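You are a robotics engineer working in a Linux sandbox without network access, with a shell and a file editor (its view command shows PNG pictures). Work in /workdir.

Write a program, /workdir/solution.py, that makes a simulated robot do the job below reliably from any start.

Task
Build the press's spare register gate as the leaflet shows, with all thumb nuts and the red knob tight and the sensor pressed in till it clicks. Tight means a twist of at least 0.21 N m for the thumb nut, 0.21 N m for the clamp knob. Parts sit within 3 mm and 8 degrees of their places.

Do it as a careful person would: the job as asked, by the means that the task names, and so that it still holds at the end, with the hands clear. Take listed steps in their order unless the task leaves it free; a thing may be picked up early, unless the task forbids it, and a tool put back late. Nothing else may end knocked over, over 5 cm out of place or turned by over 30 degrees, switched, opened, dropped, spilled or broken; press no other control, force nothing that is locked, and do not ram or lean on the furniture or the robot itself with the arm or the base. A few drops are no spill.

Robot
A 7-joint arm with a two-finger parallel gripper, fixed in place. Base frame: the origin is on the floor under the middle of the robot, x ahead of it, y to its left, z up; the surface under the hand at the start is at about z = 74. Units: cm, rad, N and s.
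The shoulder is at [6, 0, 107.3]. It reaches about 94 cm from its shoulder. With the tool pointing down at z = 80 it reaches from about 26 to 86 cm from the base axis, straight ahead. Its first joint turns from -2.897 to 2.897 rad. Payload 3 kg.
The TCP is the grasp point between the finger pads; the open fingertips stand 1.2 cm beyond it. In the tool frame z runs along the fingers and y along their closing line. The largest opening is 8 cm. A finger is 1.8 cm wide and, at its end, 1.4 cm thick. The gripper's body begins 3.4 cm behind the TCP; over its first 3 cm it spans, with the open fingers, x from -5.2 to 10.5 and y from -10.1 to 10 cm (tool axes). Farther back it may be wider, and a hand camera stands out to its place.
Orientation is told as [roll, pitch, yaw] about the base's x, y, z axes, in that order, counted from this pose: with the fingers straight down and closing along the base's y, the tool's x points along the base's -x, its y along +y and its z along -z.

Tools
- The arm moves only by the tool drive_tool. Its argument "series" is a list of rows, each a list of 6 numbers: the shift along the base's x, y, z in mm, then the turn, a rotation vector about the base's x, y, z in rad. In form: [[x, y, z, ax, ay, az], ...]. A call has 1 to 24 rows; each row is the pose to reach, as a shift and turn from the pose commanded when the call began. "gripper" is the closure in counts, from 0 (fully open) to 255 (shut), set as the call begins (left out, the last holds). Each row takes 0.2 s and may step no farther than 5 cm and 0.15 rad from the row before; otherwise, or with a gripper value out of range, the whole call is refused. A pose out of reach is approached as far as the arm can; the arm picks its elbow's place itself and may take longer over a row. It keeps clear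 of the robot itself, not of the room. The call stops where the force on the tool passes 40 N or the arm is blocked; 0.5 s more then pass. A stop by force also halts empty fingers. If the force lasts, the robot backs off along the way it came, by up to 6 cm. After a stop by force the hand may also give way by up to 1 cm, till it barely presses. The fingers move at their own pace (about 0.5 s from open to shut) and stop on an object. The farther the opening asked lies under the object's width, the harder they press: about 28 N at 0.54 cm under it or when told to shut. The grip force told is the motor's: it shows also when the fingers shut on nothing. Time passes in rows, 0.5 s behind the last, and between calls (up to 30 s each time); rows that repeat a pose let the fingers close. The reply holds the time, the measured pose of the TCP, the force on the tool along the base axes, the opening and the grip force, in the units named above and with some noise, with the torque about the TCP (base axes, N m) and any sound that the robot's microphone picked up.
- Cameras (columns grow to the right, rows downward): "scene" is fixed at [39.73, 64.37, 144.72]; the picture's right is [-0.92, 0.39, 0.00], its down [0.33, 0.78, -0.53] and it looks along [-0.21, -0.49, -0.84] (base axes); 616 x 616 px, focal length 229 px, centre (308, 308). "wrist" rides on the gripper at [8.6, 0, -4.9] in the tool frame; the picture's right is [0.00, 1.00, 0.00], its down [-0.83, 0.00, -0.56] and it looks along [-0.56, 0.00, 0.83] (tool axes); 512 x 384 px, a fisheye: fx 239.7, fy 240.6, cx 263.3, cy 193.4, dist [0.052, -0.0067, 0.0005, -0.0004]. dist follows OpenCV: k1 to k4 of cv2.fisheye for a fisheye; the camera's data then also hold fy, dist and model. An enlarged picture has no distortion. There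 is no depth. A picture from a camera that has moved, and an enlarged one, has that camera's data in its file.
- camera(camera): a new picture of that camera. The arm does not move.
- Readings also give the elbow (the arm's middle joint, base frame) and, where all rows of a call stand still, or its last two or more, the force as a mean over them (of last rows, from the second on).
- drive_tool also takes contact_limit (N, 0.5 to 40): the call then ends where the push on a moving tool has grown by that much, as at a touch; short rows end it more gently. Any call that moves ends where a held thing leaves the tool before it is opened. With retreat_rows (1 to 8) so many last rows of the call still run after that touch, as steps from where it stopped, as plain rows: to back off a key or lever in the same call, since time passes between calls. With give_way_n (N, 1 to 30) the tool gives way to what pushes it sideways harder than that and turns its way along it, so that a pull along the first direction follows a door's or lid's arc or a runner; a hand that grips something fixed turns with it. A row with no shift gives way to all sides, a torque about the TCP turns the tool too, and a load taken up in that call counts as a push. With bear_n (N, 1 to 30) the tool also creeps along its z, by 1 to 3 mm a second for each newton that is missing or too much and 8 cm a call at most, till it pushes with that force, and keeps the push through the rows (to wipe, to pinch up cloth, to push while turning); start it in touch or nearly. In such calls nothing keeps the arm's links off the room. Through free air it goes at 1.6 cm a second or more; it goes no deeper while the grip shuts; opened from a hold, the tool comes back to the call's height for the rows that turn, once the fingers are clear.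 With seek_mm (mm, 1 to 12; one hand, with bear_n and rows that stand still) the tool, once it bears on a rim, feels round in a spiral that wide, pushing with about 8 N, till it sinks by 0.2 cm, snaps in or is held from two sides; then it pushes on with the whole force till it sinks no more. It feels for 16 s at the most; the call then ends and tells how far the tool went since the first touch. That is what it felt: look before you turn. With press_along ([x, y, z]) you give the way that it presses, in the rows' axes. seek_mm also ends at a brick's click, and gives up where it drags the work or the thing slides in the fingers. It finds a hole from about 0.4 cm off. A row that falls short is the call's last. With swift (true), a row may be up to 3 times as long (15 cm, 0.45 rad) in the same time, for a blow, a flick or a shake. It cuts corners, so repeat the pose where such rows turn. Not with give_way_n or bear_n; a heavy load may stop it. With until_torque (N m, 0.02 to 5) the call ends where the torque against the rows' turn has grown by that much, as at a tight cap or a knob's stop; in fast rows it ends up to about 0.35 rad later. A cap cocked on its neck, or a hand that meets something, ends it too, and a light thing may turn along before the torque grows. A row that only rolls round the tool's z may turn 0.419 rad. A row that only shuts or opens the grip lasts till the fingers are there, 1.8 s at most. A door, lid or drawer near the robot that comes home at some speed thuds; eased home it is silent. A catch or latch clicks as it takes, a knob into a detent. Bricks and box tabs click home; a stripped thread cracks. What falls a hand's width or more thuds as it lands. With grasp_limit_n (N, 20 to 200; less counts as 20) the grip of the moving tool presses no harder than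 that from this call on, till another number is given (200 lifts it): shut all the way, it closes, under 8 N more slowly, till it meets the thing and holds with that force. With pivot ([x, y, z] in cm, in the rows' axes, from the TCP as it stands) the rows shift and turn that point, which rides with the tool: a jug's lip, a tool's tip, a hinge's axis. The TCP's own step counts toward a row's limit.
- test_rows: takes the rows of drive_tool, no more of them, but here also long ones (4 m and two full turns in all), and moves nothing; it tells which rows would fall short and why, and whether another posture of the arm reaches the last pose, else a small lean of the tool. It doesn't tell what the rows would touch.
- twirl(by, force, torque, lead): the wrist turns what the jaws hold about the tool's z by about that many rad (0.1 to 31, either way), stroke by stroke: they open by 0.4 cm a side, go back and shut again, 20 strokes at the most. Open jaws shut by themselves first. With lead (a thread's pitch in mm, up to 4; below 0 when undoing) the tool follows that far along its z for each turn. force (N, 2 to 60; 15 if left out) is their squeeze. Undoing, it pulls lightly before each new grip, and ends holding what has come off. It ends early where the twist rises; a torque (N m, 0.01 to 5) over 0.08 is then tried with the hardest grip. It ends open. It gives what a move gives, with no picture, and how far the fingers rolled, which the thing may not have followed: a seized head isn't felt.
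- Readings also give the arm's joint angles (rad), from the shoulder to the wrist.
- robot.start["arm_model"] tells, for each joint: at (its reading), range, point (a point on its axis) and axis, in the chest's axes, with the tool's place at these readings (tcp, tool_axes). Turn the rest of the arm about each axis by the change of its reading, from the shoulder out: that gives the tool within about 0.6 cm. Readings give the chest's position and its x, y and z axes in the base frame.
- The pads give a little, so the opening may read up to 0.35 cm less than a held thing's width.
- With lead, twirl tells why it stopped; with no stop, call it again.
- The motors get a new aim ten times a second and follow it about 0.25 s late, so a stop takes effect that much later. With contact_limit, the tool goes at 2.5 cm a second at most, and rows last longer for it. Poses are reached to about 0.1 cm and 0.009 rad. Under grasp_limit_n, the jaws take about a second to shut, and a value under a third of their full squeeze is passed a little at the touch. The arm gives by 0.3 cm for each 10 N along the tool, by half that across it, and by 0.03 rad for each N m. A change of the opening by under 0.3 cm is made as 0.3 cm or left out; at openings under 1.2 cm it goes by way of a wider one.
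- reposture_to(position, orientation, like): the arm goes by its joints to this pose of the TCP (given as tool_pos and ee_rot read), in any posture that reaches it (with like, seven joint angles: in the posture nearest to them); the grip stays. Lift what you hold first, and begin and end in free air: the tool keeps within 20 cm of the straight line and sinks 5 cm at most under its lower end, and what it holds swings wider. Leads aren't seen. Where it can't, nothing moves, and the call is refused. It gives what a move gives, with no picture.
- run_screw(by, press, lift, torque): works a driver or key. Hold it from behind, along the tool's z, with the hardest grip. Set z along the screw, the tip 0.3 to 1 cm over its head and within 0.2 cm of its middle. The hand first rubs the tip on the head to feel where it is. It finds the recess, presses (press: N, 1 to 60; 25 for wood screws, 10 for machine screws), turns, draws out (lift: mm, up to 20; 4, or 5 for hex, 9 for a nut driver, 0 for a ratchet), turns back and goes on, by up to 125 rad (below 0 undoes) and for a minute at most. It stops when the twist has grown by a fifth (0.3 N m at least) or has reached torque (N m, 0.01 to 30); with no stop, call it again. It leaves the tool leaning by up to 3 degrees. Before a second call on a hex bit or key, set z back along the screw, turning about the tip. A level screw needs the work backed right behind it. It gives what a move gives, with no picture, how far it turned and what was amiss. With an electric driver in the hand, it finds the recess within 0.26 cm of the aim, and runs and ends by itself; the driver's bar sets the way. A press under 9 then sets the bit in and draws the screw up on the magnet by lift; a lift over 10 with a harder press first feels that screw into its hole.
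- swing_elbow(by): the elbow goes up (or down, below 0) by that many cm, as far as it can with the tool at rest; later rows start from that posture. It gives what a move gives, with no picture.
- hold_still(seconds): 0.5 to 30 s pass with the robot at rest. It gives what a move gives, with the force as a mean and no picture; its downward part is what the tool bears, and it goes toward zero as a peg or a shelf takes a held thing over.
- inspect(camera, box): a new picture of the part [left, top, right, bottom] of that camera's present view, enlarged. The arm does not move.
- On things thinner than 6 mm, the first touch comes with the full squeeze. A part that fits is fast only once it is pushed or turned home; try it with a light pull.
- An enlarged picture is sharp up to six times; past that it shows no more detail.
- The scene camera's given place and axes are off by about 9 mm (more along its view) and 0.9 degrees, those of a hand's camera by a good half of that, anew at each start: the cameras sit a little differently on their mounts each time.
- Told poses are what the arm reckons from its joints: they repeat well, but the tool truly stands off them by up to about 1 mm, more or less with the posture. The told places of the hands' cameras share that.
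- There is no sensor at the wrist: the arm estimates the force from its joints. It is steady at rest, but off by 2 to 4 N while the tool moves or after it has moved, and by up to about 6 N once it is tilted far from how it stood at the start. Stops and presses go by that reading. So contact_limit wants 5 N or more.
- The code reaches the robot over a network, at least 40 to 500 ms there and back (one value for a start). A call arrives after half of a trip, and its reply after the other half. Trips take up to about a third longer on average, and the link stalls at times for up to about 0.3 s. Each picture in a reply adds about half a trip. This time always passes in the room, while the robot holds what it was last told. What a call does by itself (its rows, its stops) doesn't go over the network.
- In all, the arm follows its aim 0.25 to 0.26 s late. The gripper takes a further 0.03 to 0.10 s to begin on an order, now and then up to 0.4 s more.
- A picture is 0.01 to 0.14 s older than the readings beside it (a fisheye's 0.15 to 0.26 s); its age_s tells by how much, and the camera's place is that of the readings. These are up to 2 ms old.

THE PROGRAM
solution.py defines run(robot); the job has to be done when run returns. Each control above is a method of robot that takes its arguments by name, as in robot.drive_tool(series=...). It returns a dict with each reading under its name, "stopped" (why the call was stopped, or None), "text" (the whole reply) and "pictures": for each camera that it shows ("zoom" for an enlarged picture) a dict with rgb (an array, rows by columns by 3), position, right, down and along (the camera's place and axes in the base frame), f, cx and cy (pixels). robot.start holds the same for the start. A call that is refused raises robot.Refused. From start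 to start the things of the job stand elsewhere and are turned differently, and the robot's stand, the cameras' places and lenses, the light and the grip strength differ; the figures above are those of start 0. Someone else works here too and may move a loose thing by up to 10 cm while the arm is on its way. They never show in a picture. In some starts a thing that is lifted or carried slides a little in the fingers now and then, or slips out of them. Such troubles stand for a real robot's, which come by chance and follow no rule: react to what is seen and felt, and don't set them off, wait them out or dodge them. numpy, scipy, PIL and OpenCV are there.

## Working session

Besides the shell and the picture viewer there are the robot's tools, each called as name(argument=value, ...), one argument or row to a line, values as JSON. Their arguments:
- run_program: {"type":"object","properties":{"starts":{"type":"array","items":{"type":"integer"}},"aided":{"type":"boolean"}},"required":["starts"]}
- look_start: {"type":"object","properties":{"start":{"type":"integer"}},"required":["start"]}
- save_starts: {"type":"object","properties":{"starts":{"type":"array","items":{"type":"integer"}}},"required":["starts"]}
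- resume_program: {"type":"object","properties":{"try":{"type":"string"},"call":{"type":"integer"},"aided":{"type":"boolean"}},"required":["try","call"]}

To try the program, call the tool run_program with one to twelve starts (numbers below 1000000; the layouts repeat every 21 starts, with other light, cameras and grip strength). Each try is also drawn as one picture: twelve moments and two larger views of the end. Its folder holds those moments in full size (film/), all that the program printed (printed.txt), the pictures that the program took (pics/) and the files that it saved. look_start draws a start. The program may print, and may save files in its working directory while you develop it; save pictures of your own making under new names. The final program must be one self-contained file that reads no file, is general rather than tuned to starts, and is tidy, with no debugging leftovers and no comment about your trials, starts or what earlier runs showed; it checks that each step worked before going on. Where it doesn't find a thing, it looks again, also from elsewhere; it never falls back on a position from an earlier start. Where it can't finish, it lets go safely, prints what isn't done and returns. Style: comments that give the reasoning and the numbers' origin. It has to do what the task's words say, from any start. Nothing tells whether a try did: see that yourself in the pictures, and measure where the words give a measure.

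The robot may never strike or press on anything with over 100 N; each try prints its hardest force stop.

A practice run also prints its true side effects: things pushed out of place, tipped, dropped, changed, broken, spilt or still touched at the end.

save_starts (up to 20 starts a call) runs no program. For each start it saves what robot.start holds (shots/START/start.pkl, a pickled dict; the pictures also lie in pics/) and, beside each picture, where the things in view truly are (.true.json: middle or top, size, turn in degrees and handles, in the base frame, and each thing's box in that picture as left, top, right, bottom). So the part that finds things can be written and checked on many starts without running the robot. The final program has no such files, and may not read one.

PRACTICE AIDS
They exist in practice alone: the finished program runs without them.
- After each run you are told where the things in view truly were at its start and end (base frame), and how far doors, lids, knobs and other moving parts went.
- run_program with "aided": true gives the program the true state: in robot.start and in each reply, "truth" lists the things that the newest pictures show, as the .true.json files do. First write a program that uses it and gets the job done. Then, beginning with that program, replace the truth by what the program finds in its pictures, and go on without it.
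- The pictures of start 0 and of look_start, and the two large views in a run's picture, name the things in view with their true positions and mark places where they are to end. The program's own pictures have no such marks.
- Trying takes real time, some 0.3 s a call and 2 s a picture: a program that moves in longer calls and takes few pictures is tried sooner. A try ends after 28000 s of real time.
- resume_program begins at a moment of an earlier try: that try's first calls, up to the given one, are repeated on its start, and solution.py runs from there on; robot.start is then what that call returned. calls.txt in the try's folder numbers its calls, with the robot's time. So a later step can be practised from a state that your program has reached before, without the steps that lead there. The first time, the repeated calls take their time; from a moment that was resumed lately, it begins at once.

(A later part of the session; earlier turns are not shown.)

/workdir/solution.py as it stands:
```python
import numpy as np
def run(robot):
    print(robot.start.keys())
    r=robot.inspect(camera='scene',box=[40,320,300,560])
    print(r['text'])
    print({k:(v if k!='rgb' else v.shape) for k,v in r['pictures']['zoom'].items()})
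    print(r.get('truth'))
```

run_program(
  starts=[16],
  aided=true,
)

```text
start 16: the program ran to its end; ended at 0 s after 1 calls; force stops 0; side effects: none; picture: runs/003_start16/film.png
truly, at the start (base frame, cm): drive roller middle [48.9, 57.7, 76.6], turned -2.0 degrees; pinch roller middle [49.1, 63.7, 76.6], turned -2.0 degrees; bridge bar middle [52.1, 47.0, 74.6], turned 0.0 degrees; head stop bar middle [43.9, 38.9, 74.7], turned -173.0 degrees; stop finger middle [65.5, -3.4, 76.6], turned -95.0 degrees; stop finger middle [65.0, -9.0, 76.6], turned -95.0 degrees; stop finger middle [64.5, -14.6, 76.6], turned -95.0 degrees; stop finger middle [64.1, -20.1, 76.6], turned -95.0 degrees; bearing block middle [36.2, 27.9, 76.2], turned 100.0 degrees; pinch spring middle [42.7, -7.7, 75.0], turned 128.0 degrees; bearing block middle [34.5, -30.2, 76.2], turned 64.0 degrees; pinch spring middle [71.0, 24.0, 75.0], turned -138.0 degrees; side guide middle [35.0, 2.4, 74.7], turned 1.0 degrees; jogger pad middle [44.8, -1.8, 75.1], turned 123.0 degrees; clamp knob middle [49.4, -15.5, 74.8], turned 63.0 degrees; sheet sensor middle [60.4, 0.8, 75.1], turned -94.0 degrees
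truly, at the end (base frame, cm): drive roller middle [48.9, 57.7, 76.6], turned -2.0 degrees; pinch roller middle [49.1, 63.7, 76.6], turned -2.0 degrees; bridge bar middle [52.1, 47.0, 74.6], turned 0.0 degrees; head stop bar middle [43.9, 38.9, 74.7], turned -173.0 degrees; stop finger middle [65.5, -3.4, 76.6], turned -95.0 degrees; stop finger middle [65.0, -9.0, 76.6], turned -95.0 degrees; stop finger middle [64.5, -14.6, 76.6], turned -95.0 degrees; stop finger middle [64.1, -20.1, 76.6], turned -95.0 degrees; bearing block middle [36.2, 27.9, 76.2], turned 100.0 degrees; pinch spring middle [42.7, -7.7, 75.0], turned 128.0 degrees; bearing block middle [34.5, -30.2, 76.2], turned 64.0 degrees; pinch spring middle [71.0, 24.0, 75.0], turned -138.0 degrees; side guide middle [35.0, 2.4, 74.7], turned 1.0 degrees; jogger pad middle [44.8, -1.8, 75.1], turned 123.0 degrees; clamp knob middle [49.4, -15.5, 74.8], turned 63.0 degrees; sheet sensor middle [60.4, 0.8, 75.1], turned -94.0 degrees
position', 'chest axes', 'truth', 'pictures', 'arm_model'])
2.37 times; it has an f, cx and cy of its own
{'position': array([  5.64,  49.54, 144.79]), 'right': array([-0.5837, -0.812 ,  0.    ]), 'down': array([-0.6411,  0.4608, -0.6137]), 'along': array([ 0.4983, -0.3582, -0.7895]), 'f': 683.0, 'cx': 635.0, 'cy': -4.7, 'age_s': 0.056, 'rgb': (616, 616, 3)}
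[{'name': 'drive roller', 'centre': [48.9, 57.7, 76.6], 'size': [23.3, 2.4, 2.4], 'yaw': -2.0, 'tilt': 11, 'foot_top_z': [75.2, 78.0]}, {'name': 'pinch roller', 'centre': [49.1, 63.7, 76.6], 'size': [23.3, 2.4, 2.4], 'yaw': -2.0, 'tilt': 11, 'foot_top_z': [75.2, 78.0]}, {'name': 'bridge bar', 'centre': [52.1, 47.0, 74.6], 'size': [29.2, 6.4, 1.2], 'yaw': 0.0, 'tilt': 0, 'foot_top_z': [74.0, 75.2]}, {'name': 'head stop bar', 'centre': [43.9, 38.9, 74.7], 'size': [24.8, 2.8, 1.4], 'yaw': -173.0, 'tilt': 0, 'foot_top_z': [74.0, 75.4]}, {'name': 'stop finger', 'centre': [65.5, -3.4, 76.6], 'size': [2.0, 0.8, 4.0], 'yaw': -95.0, 'tilt': 0, 'foot_top_z': [74.6, 78.6]}, {'name': 'stop finger', 'centre': [65.0, -9.0, 76.6], 'size': [2.0, 0.8, 4.0], 'yaw': -95.0, 'tilt': 0, 'foot_top_z': [74.6, 78.6]}, {'name': 'stop finger', 'centre': [64.5, -14.6, 76.6], 'size': [2.0, 0.8, 4.0], 'yaw': -95.0, 'tilt': 0, 'foot_top_z': [74.6, 78.6]}, {'name': 'stop finger', 'centre': [64.1, -20.1, 76.6], 'size': [2.0, 0.8, 4.0], 'yaw': -95.0, 'tilt': 0, 'foot_top_z': [74.6, 78.6]}, {'name': 'bearing block', 'centre': [36.2, 27.9, 76.2], 'size': [1.7, 1.7, 4.5], 'yaw': 100.0, 'tilt': 0, 'foot_top_z': [74.0, 78.5]}, {'name': 'pinch spring', 'centre': [42.7, -7.7, 75.0], 'size': [1.6, 1.6, 2.0], 'yaw': 128.0, 'tilt': 0, 'foot_top_z': [74.0, 76.0]}, {'name': 'bearing block', 'centre': [34.5, -30.2, 76.2], 'size': [1.7, 1.7, 4.5], 'yaw': 64.0, 'tilt': 0, 'foot_top_z': [74.0, 78.5]}, {'name': 'pinch spring', 'centre': [71.0, 24.0, 75.0], 'size': [1.6, 1.6, 2.0], 'yaw': -138.0, 'tilt': 0, 'foot_top_z': [74.0, 76.0]}, {'name': 'side guide', 'centre': [35.0, 2.4, 74.7], 'size': [2.4, 7.6, 1.4], 'yaw': 1.0, 'tilt': 0, 'foot_top_z': [74.0, 75.4]}, {'name': 'jogger pad', 'centre': [44.8, -1.8, 75.1], 'size':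 [1.8, 5.0, 2.2], 'yaw': 123.0, 'tilt': 0, 'foot_top_z': [74.0, 76.2]}, {'name': 'clamp knob', 'centre': [49.4, -15.5, 74.8], 'size': [3.2, 3.2, 1.6], 'yaw': 63.0, 'tilt': 0, 'foot_top_z': [74.0, 75.6]}, {'name': 'sheet sensor', 'centre': [60.4, 0.8, 75.1], 'size': [2.2, 2.2, 5.6], 'yaw': -94.0, 'tilt': 91, 'foot_top_z': [73.8, 76.4]}]
```

```bash
cd /workdir; ls -R runs/003_start16; cat runs/003_start16/calls.txt; head -c 600 runs/003_start16/printed.txt
```

```text
runs/003_start16:
calls.txt
film
film.png
pics
printed.txt
solution.py

runs/003_start16/film:
00_0s.png
01_0s.png
02_0s.png
03_0s.png
04_0s.png
05_0s.png
06_0s.png
07_0s.png
08_0s.png
09_0s.png
10_0s.png
11_0s.png

runs/003_start16/pics:
000_scene.json
000_scene.png
000_wrist.json
000_wrist.png
001_zoom.json
001_zoom.png
1 0.1 s inspect
dict_keys(['stopped', 'text', 'time', 'tool_pos', 'ee_rot', 'ft_force', 'torque', 'gripper_width', 'gripper_force', 'joint angles', 'elbow', 'chest position', 'chest axes', 'truth', 'pictures', 'arm_model'])
2.37 times; it has an f, cx and cy of its own
{'position': array([  5.64,  49.54, 144.79]), 'right': array([-0.5837, -0.812 ,  0.    ]), 'down': array([-0.6411,  0.4608, -0.6137]), 'along': array([ 0.4983, -0.3582, -0.7895]), 'f': 683.0, 'cx': 635.0, 'cy': -4.7, 'age_s': 0.056, 'rgb': (616, 616, 3)}
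[{'name': 'drive roller', 'centre': [48.9, 57.7, 76.6], 'size': [23.3, 2.4, 2.4], 'yaw': -2
```

View /workdir/runs/003_start16/film.png

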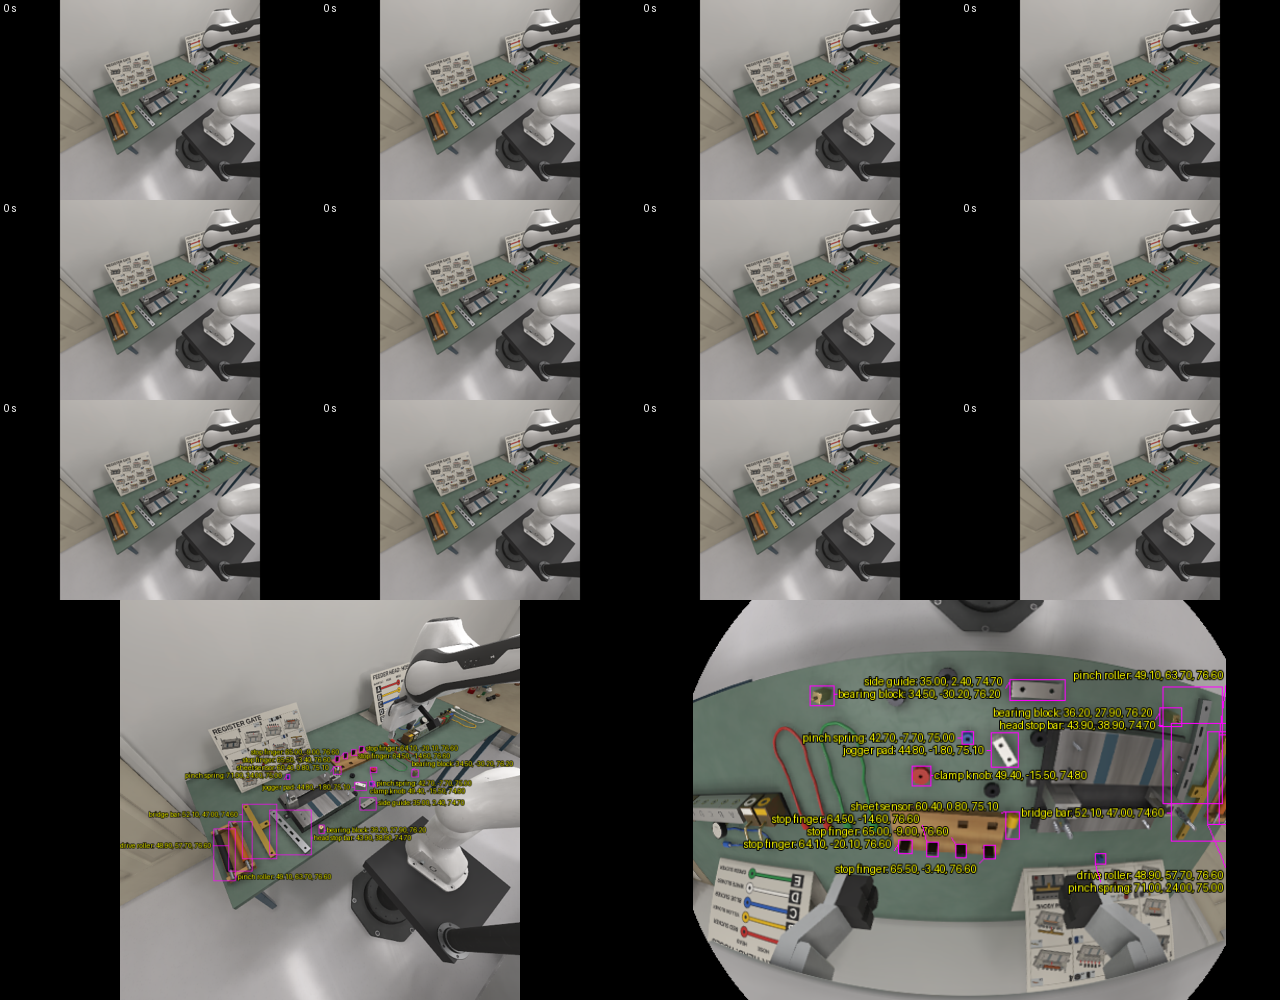

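```bash
cd /workdir; cat > dev/lib0.py <<'E'
import numpy as np, cv2, time, pickle, json
from scipy.spatial.transform import Rotation as Rot
R0=np.diag([-1.,1,-1])
def rpy(r,p,y): return Rot.from_euler('xyz',[r,p,y]).as_matrix()@R0
class Arm:
    def __init__(s,robot):
        s.r=robot; s.take(robot.start)
    def take(s,d):
        s.d=d
        if 'tool_pos' in d:
            s.p=np.array(d['tool_pos']); s.R=rpy(*d['ee_rot'])
        return d
    def go(s,p,R=None,step=4.0,rstep=0.13,**kw):
        R=s.R if R is None else R
        while True:
            dp=np.array(p,float)-s.p; rv=Rot.from_matrix(R@s.R.T).as_rotvec()
            n=int(max(1,np.ceil(np.linalg.norm(dp)/step),np.ceil(np.linalg.norm(rv)/rstep)))
            rows=[list(map(float,np.r_[dp*10*k/n,rv*k/n])) for k in range(1,min(n,24)+1)]
            d=s.take(s.r.drive_tool(series=rows,**kw))
            if n<=24 or d['stopped']: return d
    def zoom(s,box,cam='wrist'):
        return s.r.inspect(camera=cam,box=[int(b) for b in box])
E
cat dev/lib0.py > solution.py; cat >> solution.py <<'E'
def run(robot):
    import os; print(os.getcwd(), os.path.exists('/workdir/dev'))
    a=Arm(robot)
    t=time.time()
    d=a.go([62,22,100],rpy(0,-0.45,0))
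    print(d['text'], list(d['pictures']), time.time()-t)
    t=time.time()
    d=robot.camera(camera='wrist');print(d['text'],time.time()-t)
    for bx in ([140,60,390,250],[140,60,270,160],[260,60,390,160],[140,150,270,250],[260,150,390,250]):
        t=time.time()
        d=a.zoom(bx); print(d['text'],time.time()-t)
E
```

```text
(no output)
```

run_program(
  starts=[16],
)

```text
start 16: the program ran to its end; ended at 5 s after 7 calls; force stops 0; side effects: none; picture: runs/004_start16/film.png
truly, at the start (base frame, cm): drive roller middle [48.9, 57.7, 76.6], turned -2.0 degrees; pinch roller middle [49.1, 63.7, 76.6], turned -2.0 degrees; bridge bar middle [52.1, 47.0, 74.6], turned 0.0 degrees; head stop bar middle [43.9, 38.9, 74.7], turned -173.0 degrees; stop finger middle [65.5, -3.4, 76.6], turned -95.0 degrees; stop finger middle [65.0, -9.0, 76.6], turned -95.0 degrees; stop finger middle [64.5, -14.6, 76.6], turned -95.0 degrees; stop finger middle [64.1, -20.1, 76.6], turned -95.0 degrees; bearing block middle [36.2, 27.9, 76.2], turned 100.0 degrees; pinch spring middle [42.7, -7.7, 75.0], turned 128.0 degrees; bearing block middle [34.5, -30.2, 76.2], turned 64.0 degrees; pinch spring middle [71.0, 24.0, 75.0], turned -138.0 degrees; side guide middle [35.0, 2.4, 74.7], turned 1.0 degrees; jogger pad middle [44.8, -1.8, 75.1], turned 123.0 degrees; clamp knob middle [49.4, -15.5, 74.8], turned 63.0 degrees; sheet sensor middle [60.4, 0.8, 75.1], turned -94.0 degrees
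truly, at the end (base frame, cm): drive roller middle [48.9, 57.7, 76.6], turned -2.0 degrees; pinch roller middle [49.1, 63.7, 76.6], turned -2.0 degrees; bridge bar middle [52.1, 47.0, 74.6], turned 0.0 degrees; head stop bar middle [43.9, 38.9, 74.7], turned -173.0 degrees; stop finger middle [65.5, -3.4, 76.6], turned -95.0 degrees; stop finger middle [65.0, -9.0, 76.6], turned -95.0 degrees; stop finger middle [64.5, -14.6, 76.6], turned -95.0 degrees; stop finger middle [64.1, -20.1, 76.6], turned -95.0 degrees; bearing block middle [36.2, 27.9, 76.2], turned 100.0 degrees; pinch spring middle [42.7, -7.7, 75.0], turned 128.0 degrees; bearing block middle [34.5, -30.2, 76.2], turned 64.0 degrees; pinch spring middle [71.0, 24.0, 75.0], turned -138.0 degrees; side guide middle [35.0, 2.4, 74.7], turned 1.0 degrees; jogger pad middle [44.8, -1.8, 75.1], turned 123.0 degrees; clamp knob middle [49.4, -15.5, 74.8], turned 63.0 degrees; sheet sensor middle [60.4, 0.8, 75.1], turned -94.0 degrees
/workdir/runs/004_start16 True
time: 2.7
tool_pos: [61.96, 22.06, 100.01]
ee_rot: [-0.007, -0.445, 0.0]
ft_force: [0.5, -1.0, 1.9]
torque: [-0.17, -0.05, -0.07]
gripper_width: 8.02
gripper_force: 0.1
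joint angles: [0.01, 0.119, 0.363, 2.255, -0.531, 0.408, 0.815]
elbow: [17.4, 2.99, 137.8]
joints allow a turn about the tool's z of: [1.222, -4.538]
chest position: [-0.01, 0.0, 107.29]
chest axes: [[1.0, 0.0, 0.0], [0.0, 1.0, 0.0], [0.0, 0.0, 1.0]] [] 1.1380999088287354
taken 0.9447128772735596
1.70 times; it has an f, cx and cy of its own 0.7909853458404541
3.30 times; it has an f, cx and cy of its own 0.7168829441070557
3.27 times; it has an f, cx and cy of its own 0.7390830516815186
3.59 times; it has an f, cx and cy of its own 0.7187695503234863
3.57 times; it has an f, cx and cy of its own 0.6258194446563721
```

```bash
cd /workdir; ls runs/004_start16/pics; cat > dev/m.py <<'E'
import sys,numpy as np,cv2
from PIL import Image
# m.py out cols scale files...
out,cols,sc=sys.argv[1],int(sys.argv[2]),float(sys.argv[3])
ims=[]
for f in sys.argv[4:]:
    i=np.array(Image.open(f).convert('RGB'))
    if sc!=1: i=cv2.resize(i,None,fx=sc,fy=sc,interpolation=cv2.INTER_AREA if sc<1 else cv2.INTER_CUBIC)
    i=np.ascontiguousarray(i)
    cv2.putText(i,f.split('/')[-1][:-4],(3,14),0,0.5,(255,0,255),1)
    ims.append(i)
H=max(i.shape[0] for i in ims);W=max(i.shape[1] for i in ims)
ims=[np.pad(i,((0,H-i.shape[0]),(0,W-i.shape[1]),(0,0))) for i in ims]
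while len(ims)%cols: ims.append(ims[0]*0)
Image.fromarray(np.vstack([np.hstack(ims[r:r+cols]) for r in range(0,len(ims),cols)])).save(out)
E
python3 dev/m.py view/a.png 2 1 runs/004_start16/pics/00[1-9]*.png
```

```text
000_scene.json
000_scene.png
000_wrist.json
000_wrist.png
002_wrist.json
002_wrist.png
003_zoom.json
003_zoom.png
004_zoom.json
004_zoom.png
005_zoom.json
005_zoom.png
006_zoom.json
006_zoom.png
007_zoom.json
007_zoom.png
```

View /workdir/view/a.png

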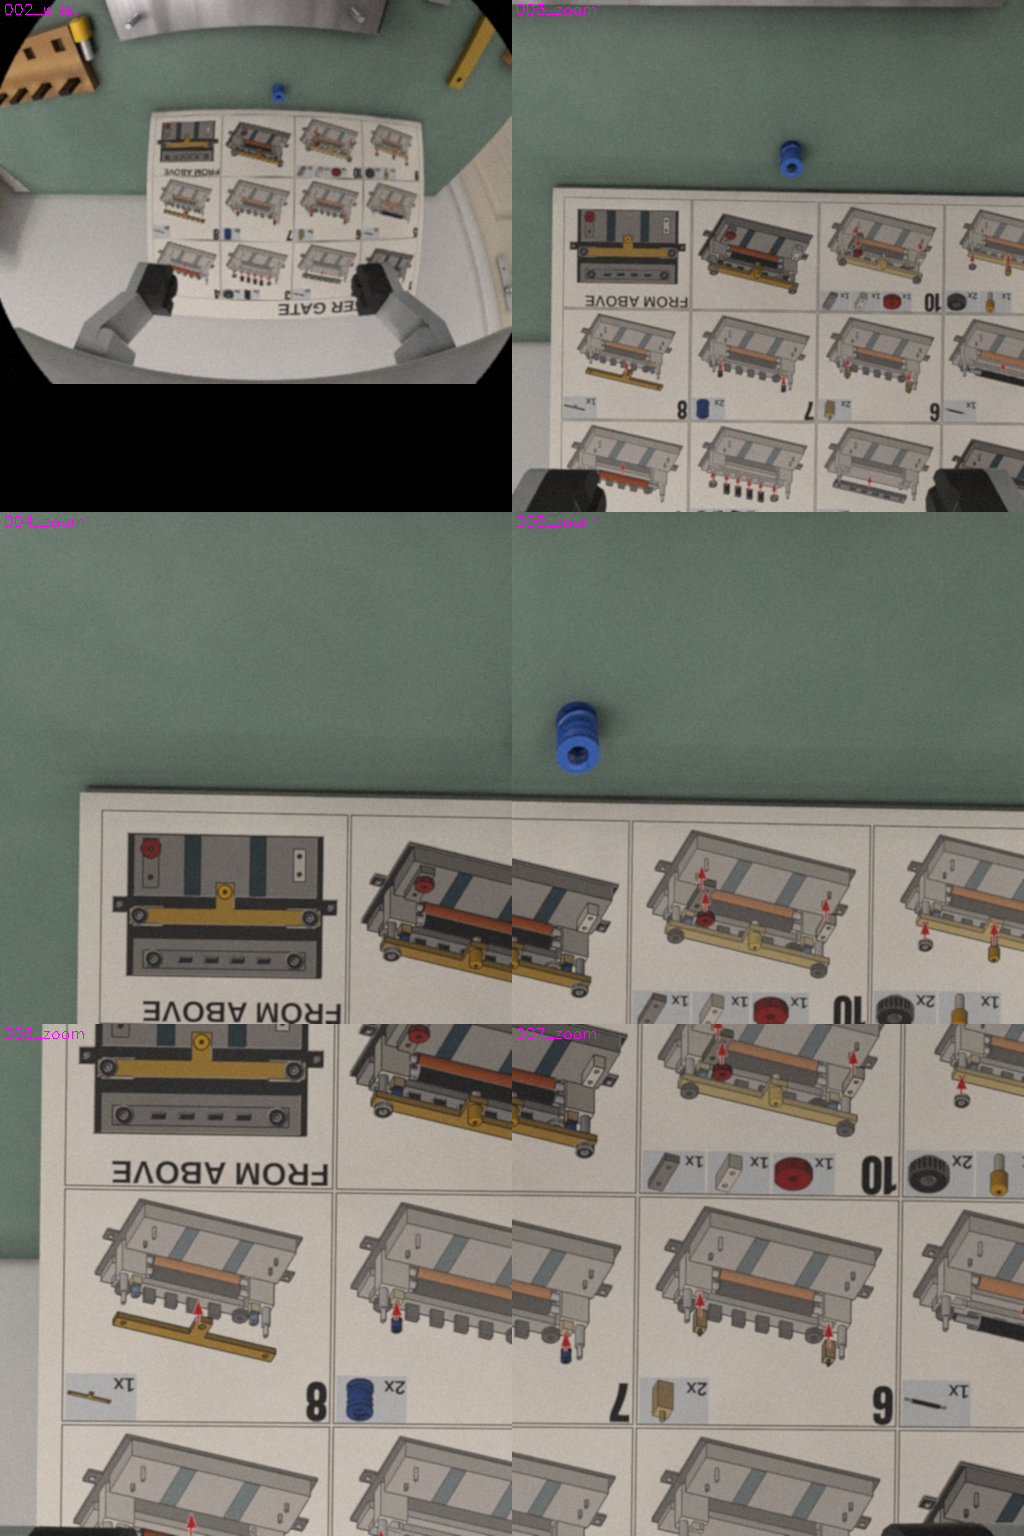

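```bash
cd /workdir; cat runs/004_start16/pics/00[2-4]*.json; cat dev/lib0.py > solution.py; cat >> solution.py <<'E'
def run(robot):
    a=Arm(robot)
    d=a.go([62,22,100],rpy(0,-0.45,0))
    xs=[188,257,328,393]
    for y in (147,208):
        for x in xs:
            a.zoom([x-42,y-42,x+42,y+42])
    d=a.go([64,22,107],rpy(0,-0.7,0))
    robot.camera(camera='wrist')
    a.zoom([140,100,270,230]);a.zoom([260,100,390,230])
    a.go([50,22,100],rpy(0,0,0))
    # base from above
    a.go([50,22,97],rpy(0,0.5,0))
    robot.camera(camera='wrist')
    a.zoom([110,40,410,340])
E
```

```text
{"position": [51.94, 22.13, 100.68], "right": [0.0005, 1.0, -0.0062], "down": [0.5045, 0.0051, 0.8634], "along": [0.8634, -0.0036, -0.5044], "f": 239.7, "cx": 263.3, "cy": 193.4, "fy": 240.6, "dist": [0.052, -0.0067, 0.0005, -0.0004], "model": "fisheye", "age_s": 0.186}{"position": [51.95, 22.09, 100.68], "right": [0.0006, 1.0, -0.0057], "down": [0.5039, 0.0046, 0.8637], "along": [0.8637, -0.0034, -0.5039], "f": 408.1, "cx": 251.6, "cy": 339.2, "age_s": 0.193}{"position": [51.95, 22.08, 100.68], "right": [0.0007, 1.0, -0.0057], "down": [0.5038, 0.0046, 0.8638], "along": [0.8638, -0.0035, -0.5038], "f": 790.8, "cx": 487.7, "cy": 574.2, "age_s": 0.19}
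```

run_program(
  starts=[16],
)

```text
start 16: the program ran to its end; ended at 12 s after 17 calls; force stops 0; side effects: none; picture: runs/005_start16/film.png
truly, at the start (base frame, cm): drive roller middle [48.9, 57.7, 76.6], turned -2.0 degrees; pinch roller middle [49.1, 63.7, 76.6], turned -2.0 degrees; bridge bar middle [52.1, 47.0, 74.6], turned 0.0 degrees; head stop bar middle [43.9, 38.9, 74.7], turned -173.0 degrees; stop finger middle [65.5, -3.4, 76.6], turned -95.0 degrees; stop finger middle [65.0, -9.0, 76.6], turned -95.0 degrees; stop finger middle [64.5, -14.6, 76.6], turned -95.0 degrees; stop finger middle [64.1, -20.1, 76.6], turned -95.0 degrees; bearing block middle [36.2, 27.9, 76.2], turned 100.0 degrees; pinch spring middle [42.7, -7.7, 75.0], turned 128.0 degrees; bearing block middle [34.5, -30.2, 76.2], turned 64.0 degrees; pinch spring middle [71.0, 24.0, 75.0], turned -138.0 degrees; side guide middle [35.0, 2.4, 74.7], turned 1.0 degrees; jogger pad middle [44.8, -1.8, 75.1], turned 123.0 degrees; clamp knob middle [49.4, -15.5, 74.8], turned 63.0 degrees; sheet sensor middle [60.4, 0.8, 75.1], turned -94.0 degrees
truly, at the end (base frame, cm): drive roller middle [48.9, 57.7, 76.6], turned -2.0 degrees; pinch roller middle [49.1, 63.7, 76.6], turned -2.0 degrees; bridge bar middle [52.1, 47.0, 74.6], turned 0.0 degrees; head stop bar middle [43.9, 38.9, 74.7], turned -173.0 degrees; stop finger middle [65.5, -3.4, 76.6], turned -95.0 degrees; stop finger middle [65.0, -9.0, 76.6], turned -95.0 degrees; stop finger middle [64.5, -14.6, 76.6], turned -95.0 degrees; stop finger middle [64.1, -20.1, 76.6], turned -95.0 degrees; bearing block middle [36.2, 27.9, 76.2], turned 100.0 degrees; pinch spring middle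 [42.7, -7.7, 75.0], turned 128.0 degrees; bearing block middle [34.5, -30.2, 76.2], turned 64.0 degrees; pinch spring middle [71.0, 24.0, 75.0], turned -138.0 degrees; side guide middle [35.0, 2.4, 74.7], turned 1.0 degrees; jogger pad middle [44.8, -1.8, 75.1], turned 123.0 degrees; clamp knob middle [49.4, -15.5, 74.8], turned 63.0 degrees; sheet sensor middle [60.4, 0.8, 75.1], turned -94.0 degrees
```

```bash
cd /workdir; ls runs/005_start16/pics/*.png; python3 - <<'E'
from PIL import Image
import numpy as np,glob
fs=sorted(glob.glob('runs/005_start16/pics/*zoom.png'))
ims=[np.array(Image.open(f))[::-1,::-1] for f in fs]
rows=[np.hstack(ims[4:8][::-1]),np.hstack(ims[0:4][::-1])]
Image.fromarray(np.vstack(rows)).save('view/leaf.png')
Image.fromarray(np.hstack(ims[8:10][::-1])).save('view/leaf2.png')
E
python3 dev/m.py view/a.png 2 1.5 runs/005_start16/pics/01[6-9]*.png
```

```text
runs/005_start16/pics/000_scene.png
runs/005_start16/pics/000_wrist.png
runs/005_start16/pics/002_zoom.png
runs/005_start16/pics/003_zoom.png
runs/005_start16/pics/004_zoom.png
runs/005_start16/pics/005_zoom.png
runs/005_start16/pics/006_zoom.png
runs/005_start16/pics/007_zoom.png
runs/005_start16/pics/008_zoom.png
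runs/005_start16/pics/009_zoom.png
runs/005_start16/pics/012_wrist.png
runs/005_start16/pics/013_zoom.png
runs/005_start16/pics/014_zoom.png
runs/005_start16/pics/018_wrist.png
runs/005_start16/pics/019_zoom.png
```

View /workdir/view/leaf.png

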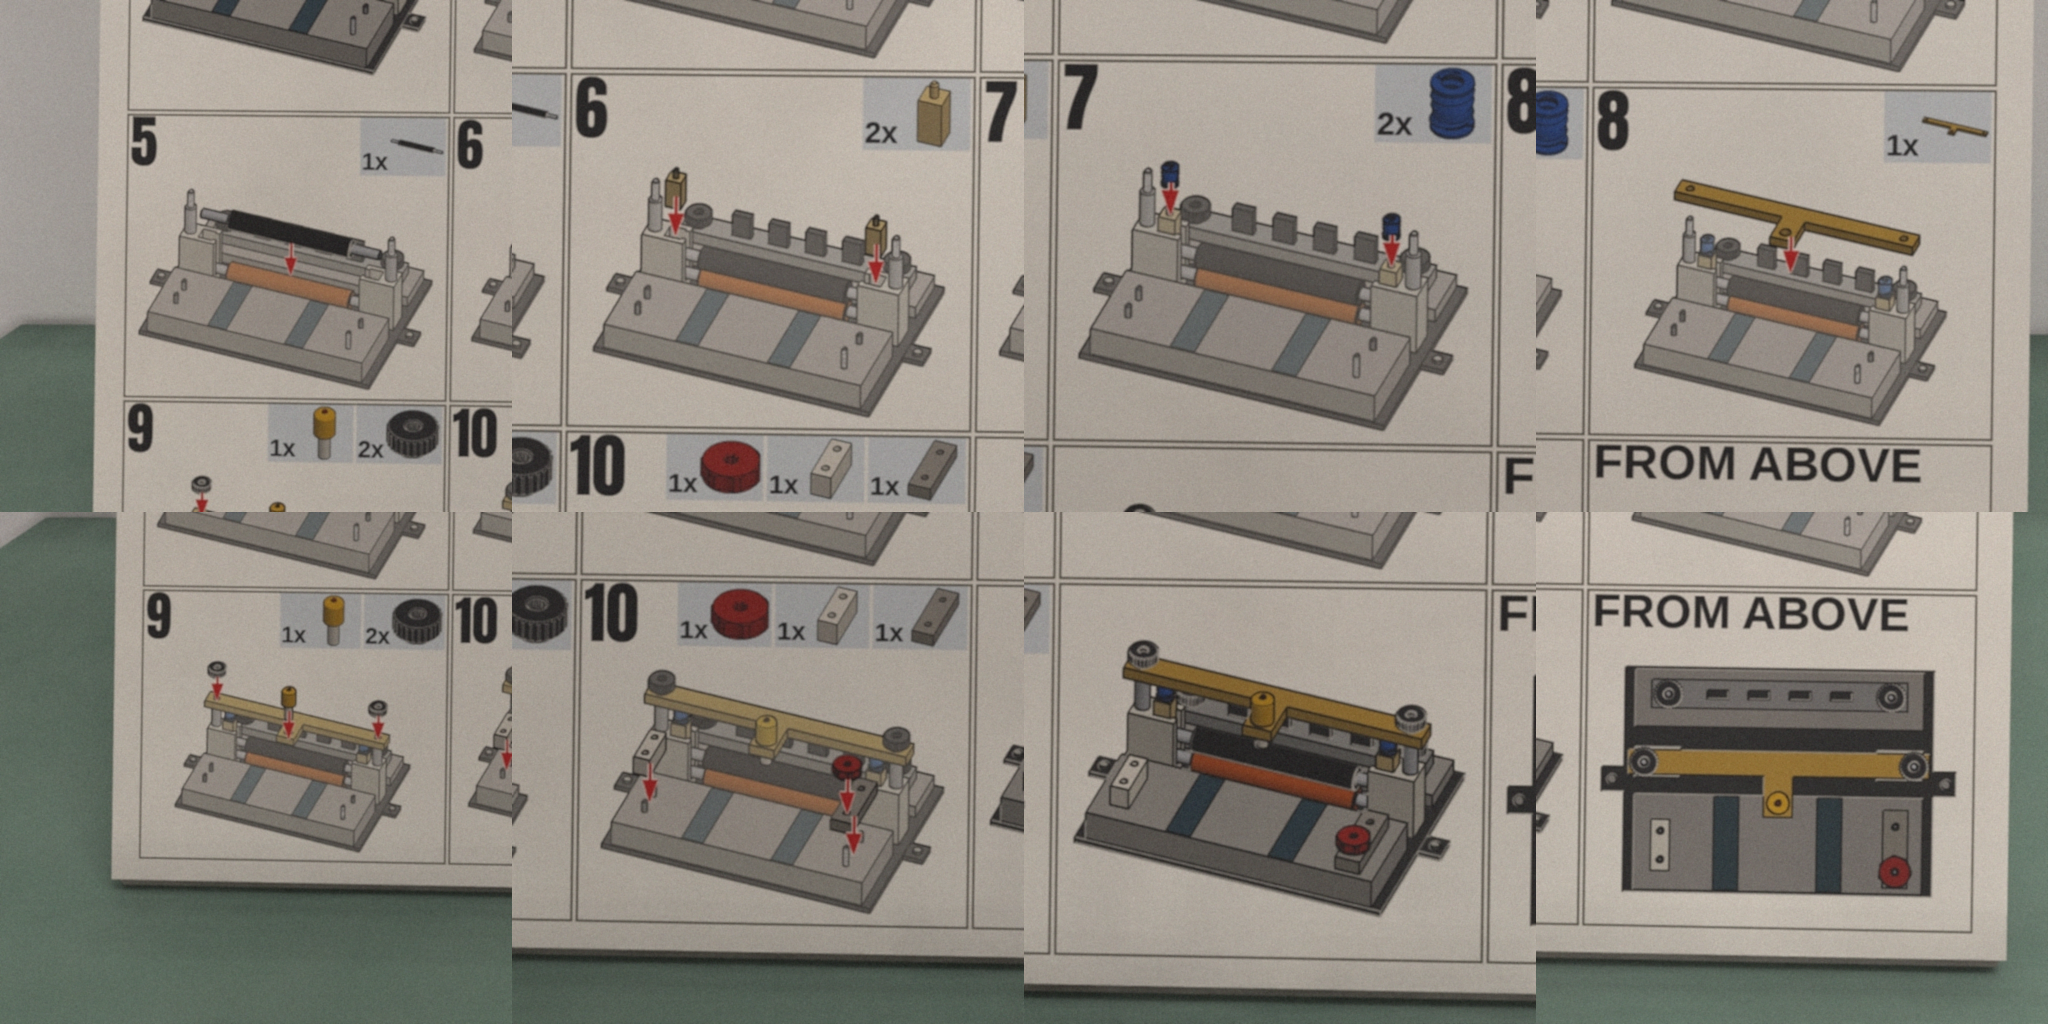

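View /workdir/view/leaf2.png

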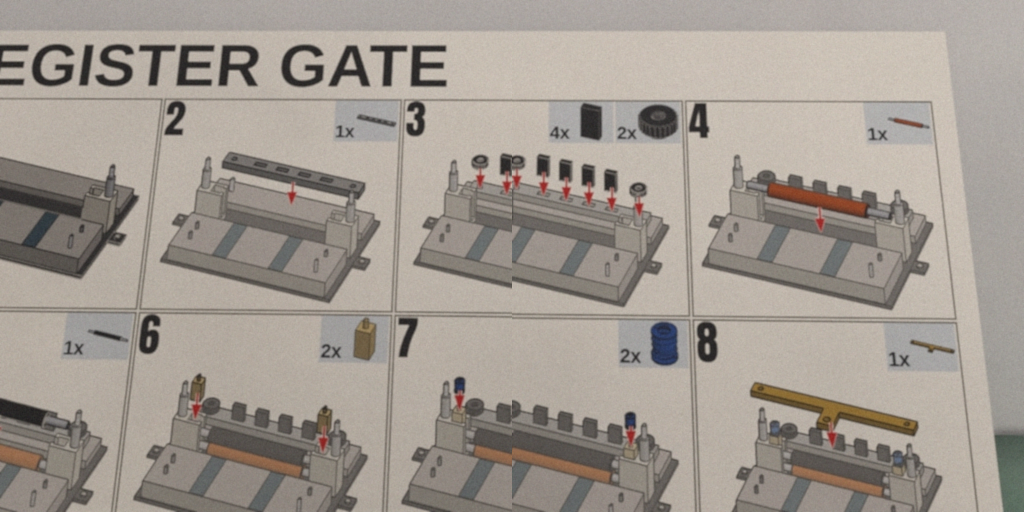

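View /workdir/view/a.png

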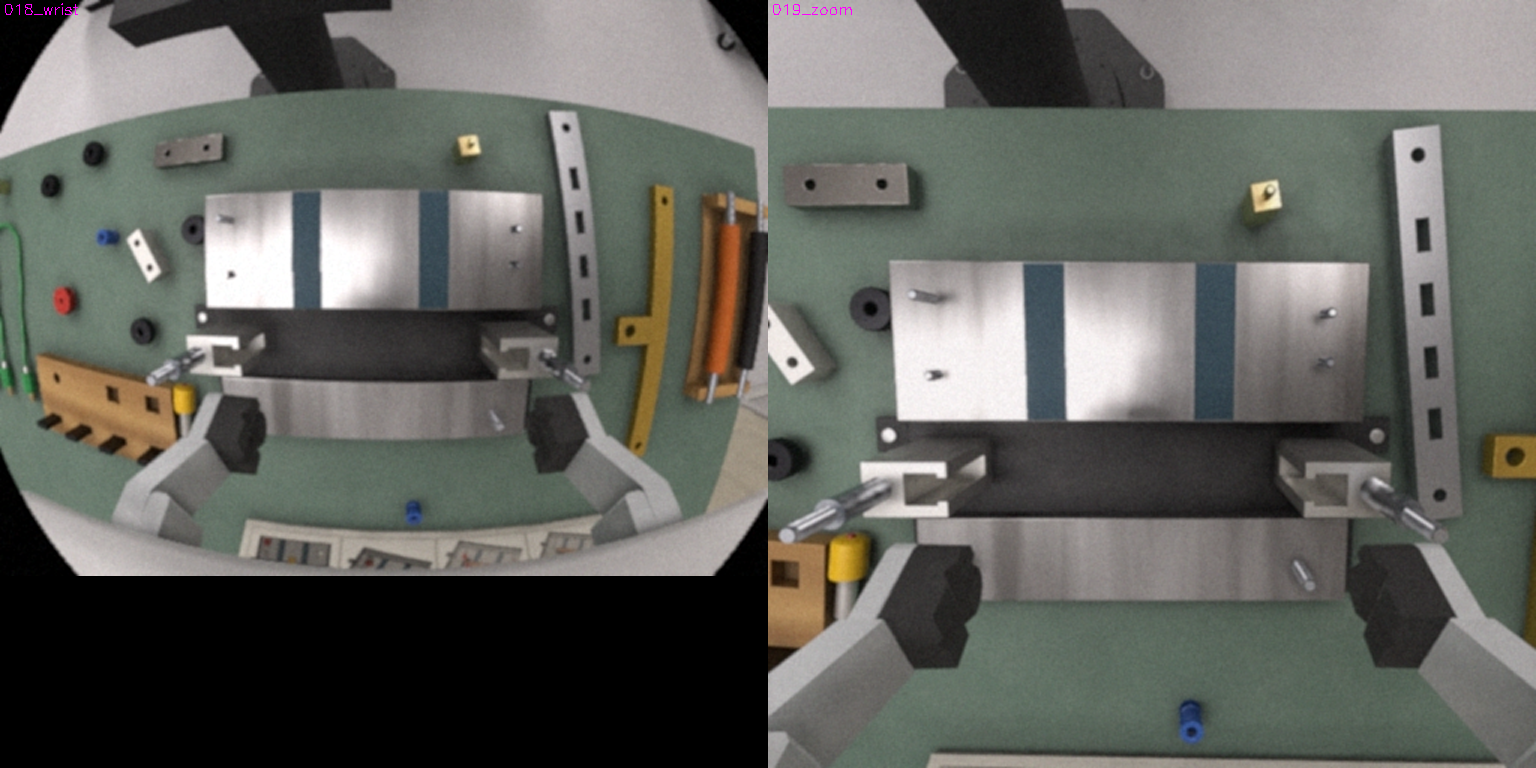

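```bash
cd /workdir; cat >> dev/lib0.py <<'E'
CAM_P=np.array([8.6,0,-4.9]); 
CAM_R=np.array([[0,1,0],[-0.8267,0,-0.5627],[-0.5627,0,0.8267]]).T   # columns right, down, along in tool axes
def fish_px(pc,f=239.7,fy=240.6,cx=263.3,cy=193.4,k=(0.052,-0.0067,0.0005,-0.0004)):
    r=np.hypot(pc[0],pc[1]); th=np.arctan2(r,pc[2]); td=th*(1+k[0]*th**2+k[1]*th**4+k[2]*th**6+k[3]*th**8)
    s=td/max(r,1e-9); return np.array([cx+f*pc[0]*s,cy+fy*pc[1]*s])
def view(a,target,dist,yaw,tilt=0.0,up=0.0):
    """camera at dist from target; tool pitched by tilt; target 'up' rad above the optical axis"""
    R=Rot.from_euler('z',yaw).as_matrix()@Rot.from_euler('y',tilt).as_matrix()@R0
    ray=R@CAM_R@np.array([0,-np.sin(up),np.cos(up)])
    p=np.array(target)-ray*dist-R@CAM_P
    return p,R
def shot(a,target,half):
    pc=CAM_R.T@(a.R.T@(np.array(target)-a.p)-CAM_P); u=fish_px(pc)
    b=[u[0]-half,u[1]-half,u[0]+half,u[1]+half]
    b=np.clip(b,0,[512,384,512,384])
    return a.zoom(b)
def settle(a,t=0.6):
    a.take(a.r.hold_still(seconds=t))
E
cat dev/lib0.py > solution.py; cat >> solution.py <<'E'
def run(robot):
    a=Arm(robot)
    C=np.array([51.5,22,78])
    a.go([50,22,107])
    for yaw,tilt,dist in [(0,0.35,26),(0.8,0.2,27),(1.57,0.3,27),(2.4,0.1,28),(3.14,0.3,27),(1.57,0,28),(-0.8,0.1,28),(-1.5,0.3,27),(0,0,28),(0,0.6,28)]:
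        p,R=view(a,C,dist,yaw,tilt,0.1)
        if abs(yaw-1.57)<.01 and tilt==0: pass
        a.go(p,R); settle(a)
        print(yaw,a.p,p,a.d['joint angles'])
        shot(a,C,135)
        for off in ([3,-11,2],[3,11,2],[-6,-9,-1],[-6,9,-1]):
            shot(a,C+off,62)
E
```

```text
(no output)
```

run_program(
  starts=[16],
)

```text
start 16: the program ran to its end; ended at 58 s after 71 calls; force stops 0; side effects: none; picture: runs/006_start16/film.png
truly, at the start (base frame, cm): drive roller middle [48.9, 57.7, 76.6], turned -2.0 degrees; pinch roller middle [49.1, 63.7, 76.6], turned -2.0 degrees; bridge bar middle [52.1, 47.0, 74.6], turned 0.0 degrees; head stop bar middle [43.9, 38.9, 74.7], turned -173.0 degrees; stop finger middle [65.5, -3.4, 76.6], turned -95.0 degrees; stop finger middle [65.0, -9.0, 76.6], turned -95.0 degrees; stop finger middle [64.5, -14.6, 76.6], turned -95.0 degrees; stop finger middle [64.1, -20.1, 76.6], turned -95.0 degrees; bearing block middle [36.2, 27.9, 76.2], turned 100.0 degrees; pinch spring middle [42.7, -7.7, 75.0], turned 128.0 degrees; bearing block middle [34.5, -30.2, 76.2], turned 64.0 degrees; pinch spring middle [71.0, 24.0, 75.0], turned -138.0 degrees; side guide middle [35.0, 2.4, 74.7], turned 1.0 degrees; jogger pad middle [44.8, -1.8, 75.1], turned 123.0 degrees; clamp knob middle [49.4, -15.5, 74.8], turned 63.0 degrees; sheet sensor middle [60.4, 0.8, 75.1], turned -94.0 degrees
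truly, at the end (base frame, cm): drive roller middle [48.9, 57.7, 76.6], turned -2.0 degrees; pinch roller middle [49.1, 63.7, 76.6], turned -2.0 degrees; bridge bar middle [52.1, 47.0, 74.6], turned 0.0 degrees; head stop bar middle [43.9, 38.9, 74.7], turned -173.0 degrees; stop finger middle [65.5, -3.4, 76.6], turned -95.0 degrees; stop finger middle [65.0, -9.0, 76.6], turned -95.0 degrees; stop finger middle [64.5, -14.6, 76.6], turned -95.0 degrees; stop finger middle [64.1, -20.1, 76.6], turned -95.0 degrees; bearing block middle [36.2, 27.9, 76.2], turned 100.0 degrees; pinch spring middle [42.7, -7.7, 75.0], turned 128.0 degrees; bearing block middle [34.5, -30.2, 76.2], turned 64.0 degrees; pinch spring middle [71.0, 24.0, 75.0], turned -138.0 degrees; side guide middle [35.0, 2.4, 74.7], turned 1.0 degrees; jogger pad middle [44.8, -1.8, 75.1], turned 123.0 degrees; clamp knob middle [49.4, -15.5, 74.8], turned 63.0 degrees; sheet sensor middle [60.4, 0.8, 75.1], turned -94.0 degrees
0 [54.06 21.98 96.15] [54.07392106 22.         96.16617543] [0.086, 0.26, 0.318, 1.997, 0.059, 1.215, 0.374]
0.8 [51.19 21.67 97.29] [51.17745133 21.66789145 97.30289671] [0.091, 0.091, 0.382, 2.199, -0.117, 1.049, -0.253]
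1.57 [51.48 23.5  97.23] [51.50116775 23.46642463 97.2526817 ] [0.129, 0.115, 0.433, 2.183, -0.351, 1.051, -0.803]
2.4 [53.59 20.11 98.1 ] [53.546243   20.12561217 98.08225583] [0.026, 0.009, 0.394, 2.32, -0.134, 0.78, -1.883]
3.14 [49.99 21.97 97.23] [50.03357676 22.00233551 97.2526817 ] [0.086, -0.117, 0.391, 2.567, -0.232, 0.424, -2.463]
1.57 [51.54 17.25 97.71] [51.49620472 17.23401788 97.7048938 ] [-0.016, -0.056, 0.377, 2.395, 0.024, 0.799, -1.223]
-0.8 [49.51 23.98 98.15] [49.56666209 23.99063926 98.08225583] [0.028, -0.021, 0.45, 2.335, 0.133, 0.857, 1.183]
-1.5 [51.66 20.56 97.19] [51.60373081 20.53724832 97.2526817 ] [-0.023, -0.03, 0.386, 2.407, 0.457, 0.724, 1.527]
0 [46.69 22.   97.73] [46.73401637 22.         97.7048938 ] [-0.007, -0.134, 0.503, 2.47, 0.089, 0.796, 0.431]
0 [58.69 21.99 96.94] [58.69268394 22.         96.95422742] [-0.007, 0.567, 0.419, 1.555, 0.009, 1.62, 0.408]
```

```bash
cd /workdir; F=(runs/006_start16/pics/*zoom.png); python3 dev/m.py view/a.png 4 1 ${F[0]} ${F[1]} ${F[2]} ${F[4]} ${F[10]} ${F[11]} ${F[12]} ${F[13]} ${F[20]} ${F[21]} ${F[22]} ${F[23]}
```

```text
(no output)
```

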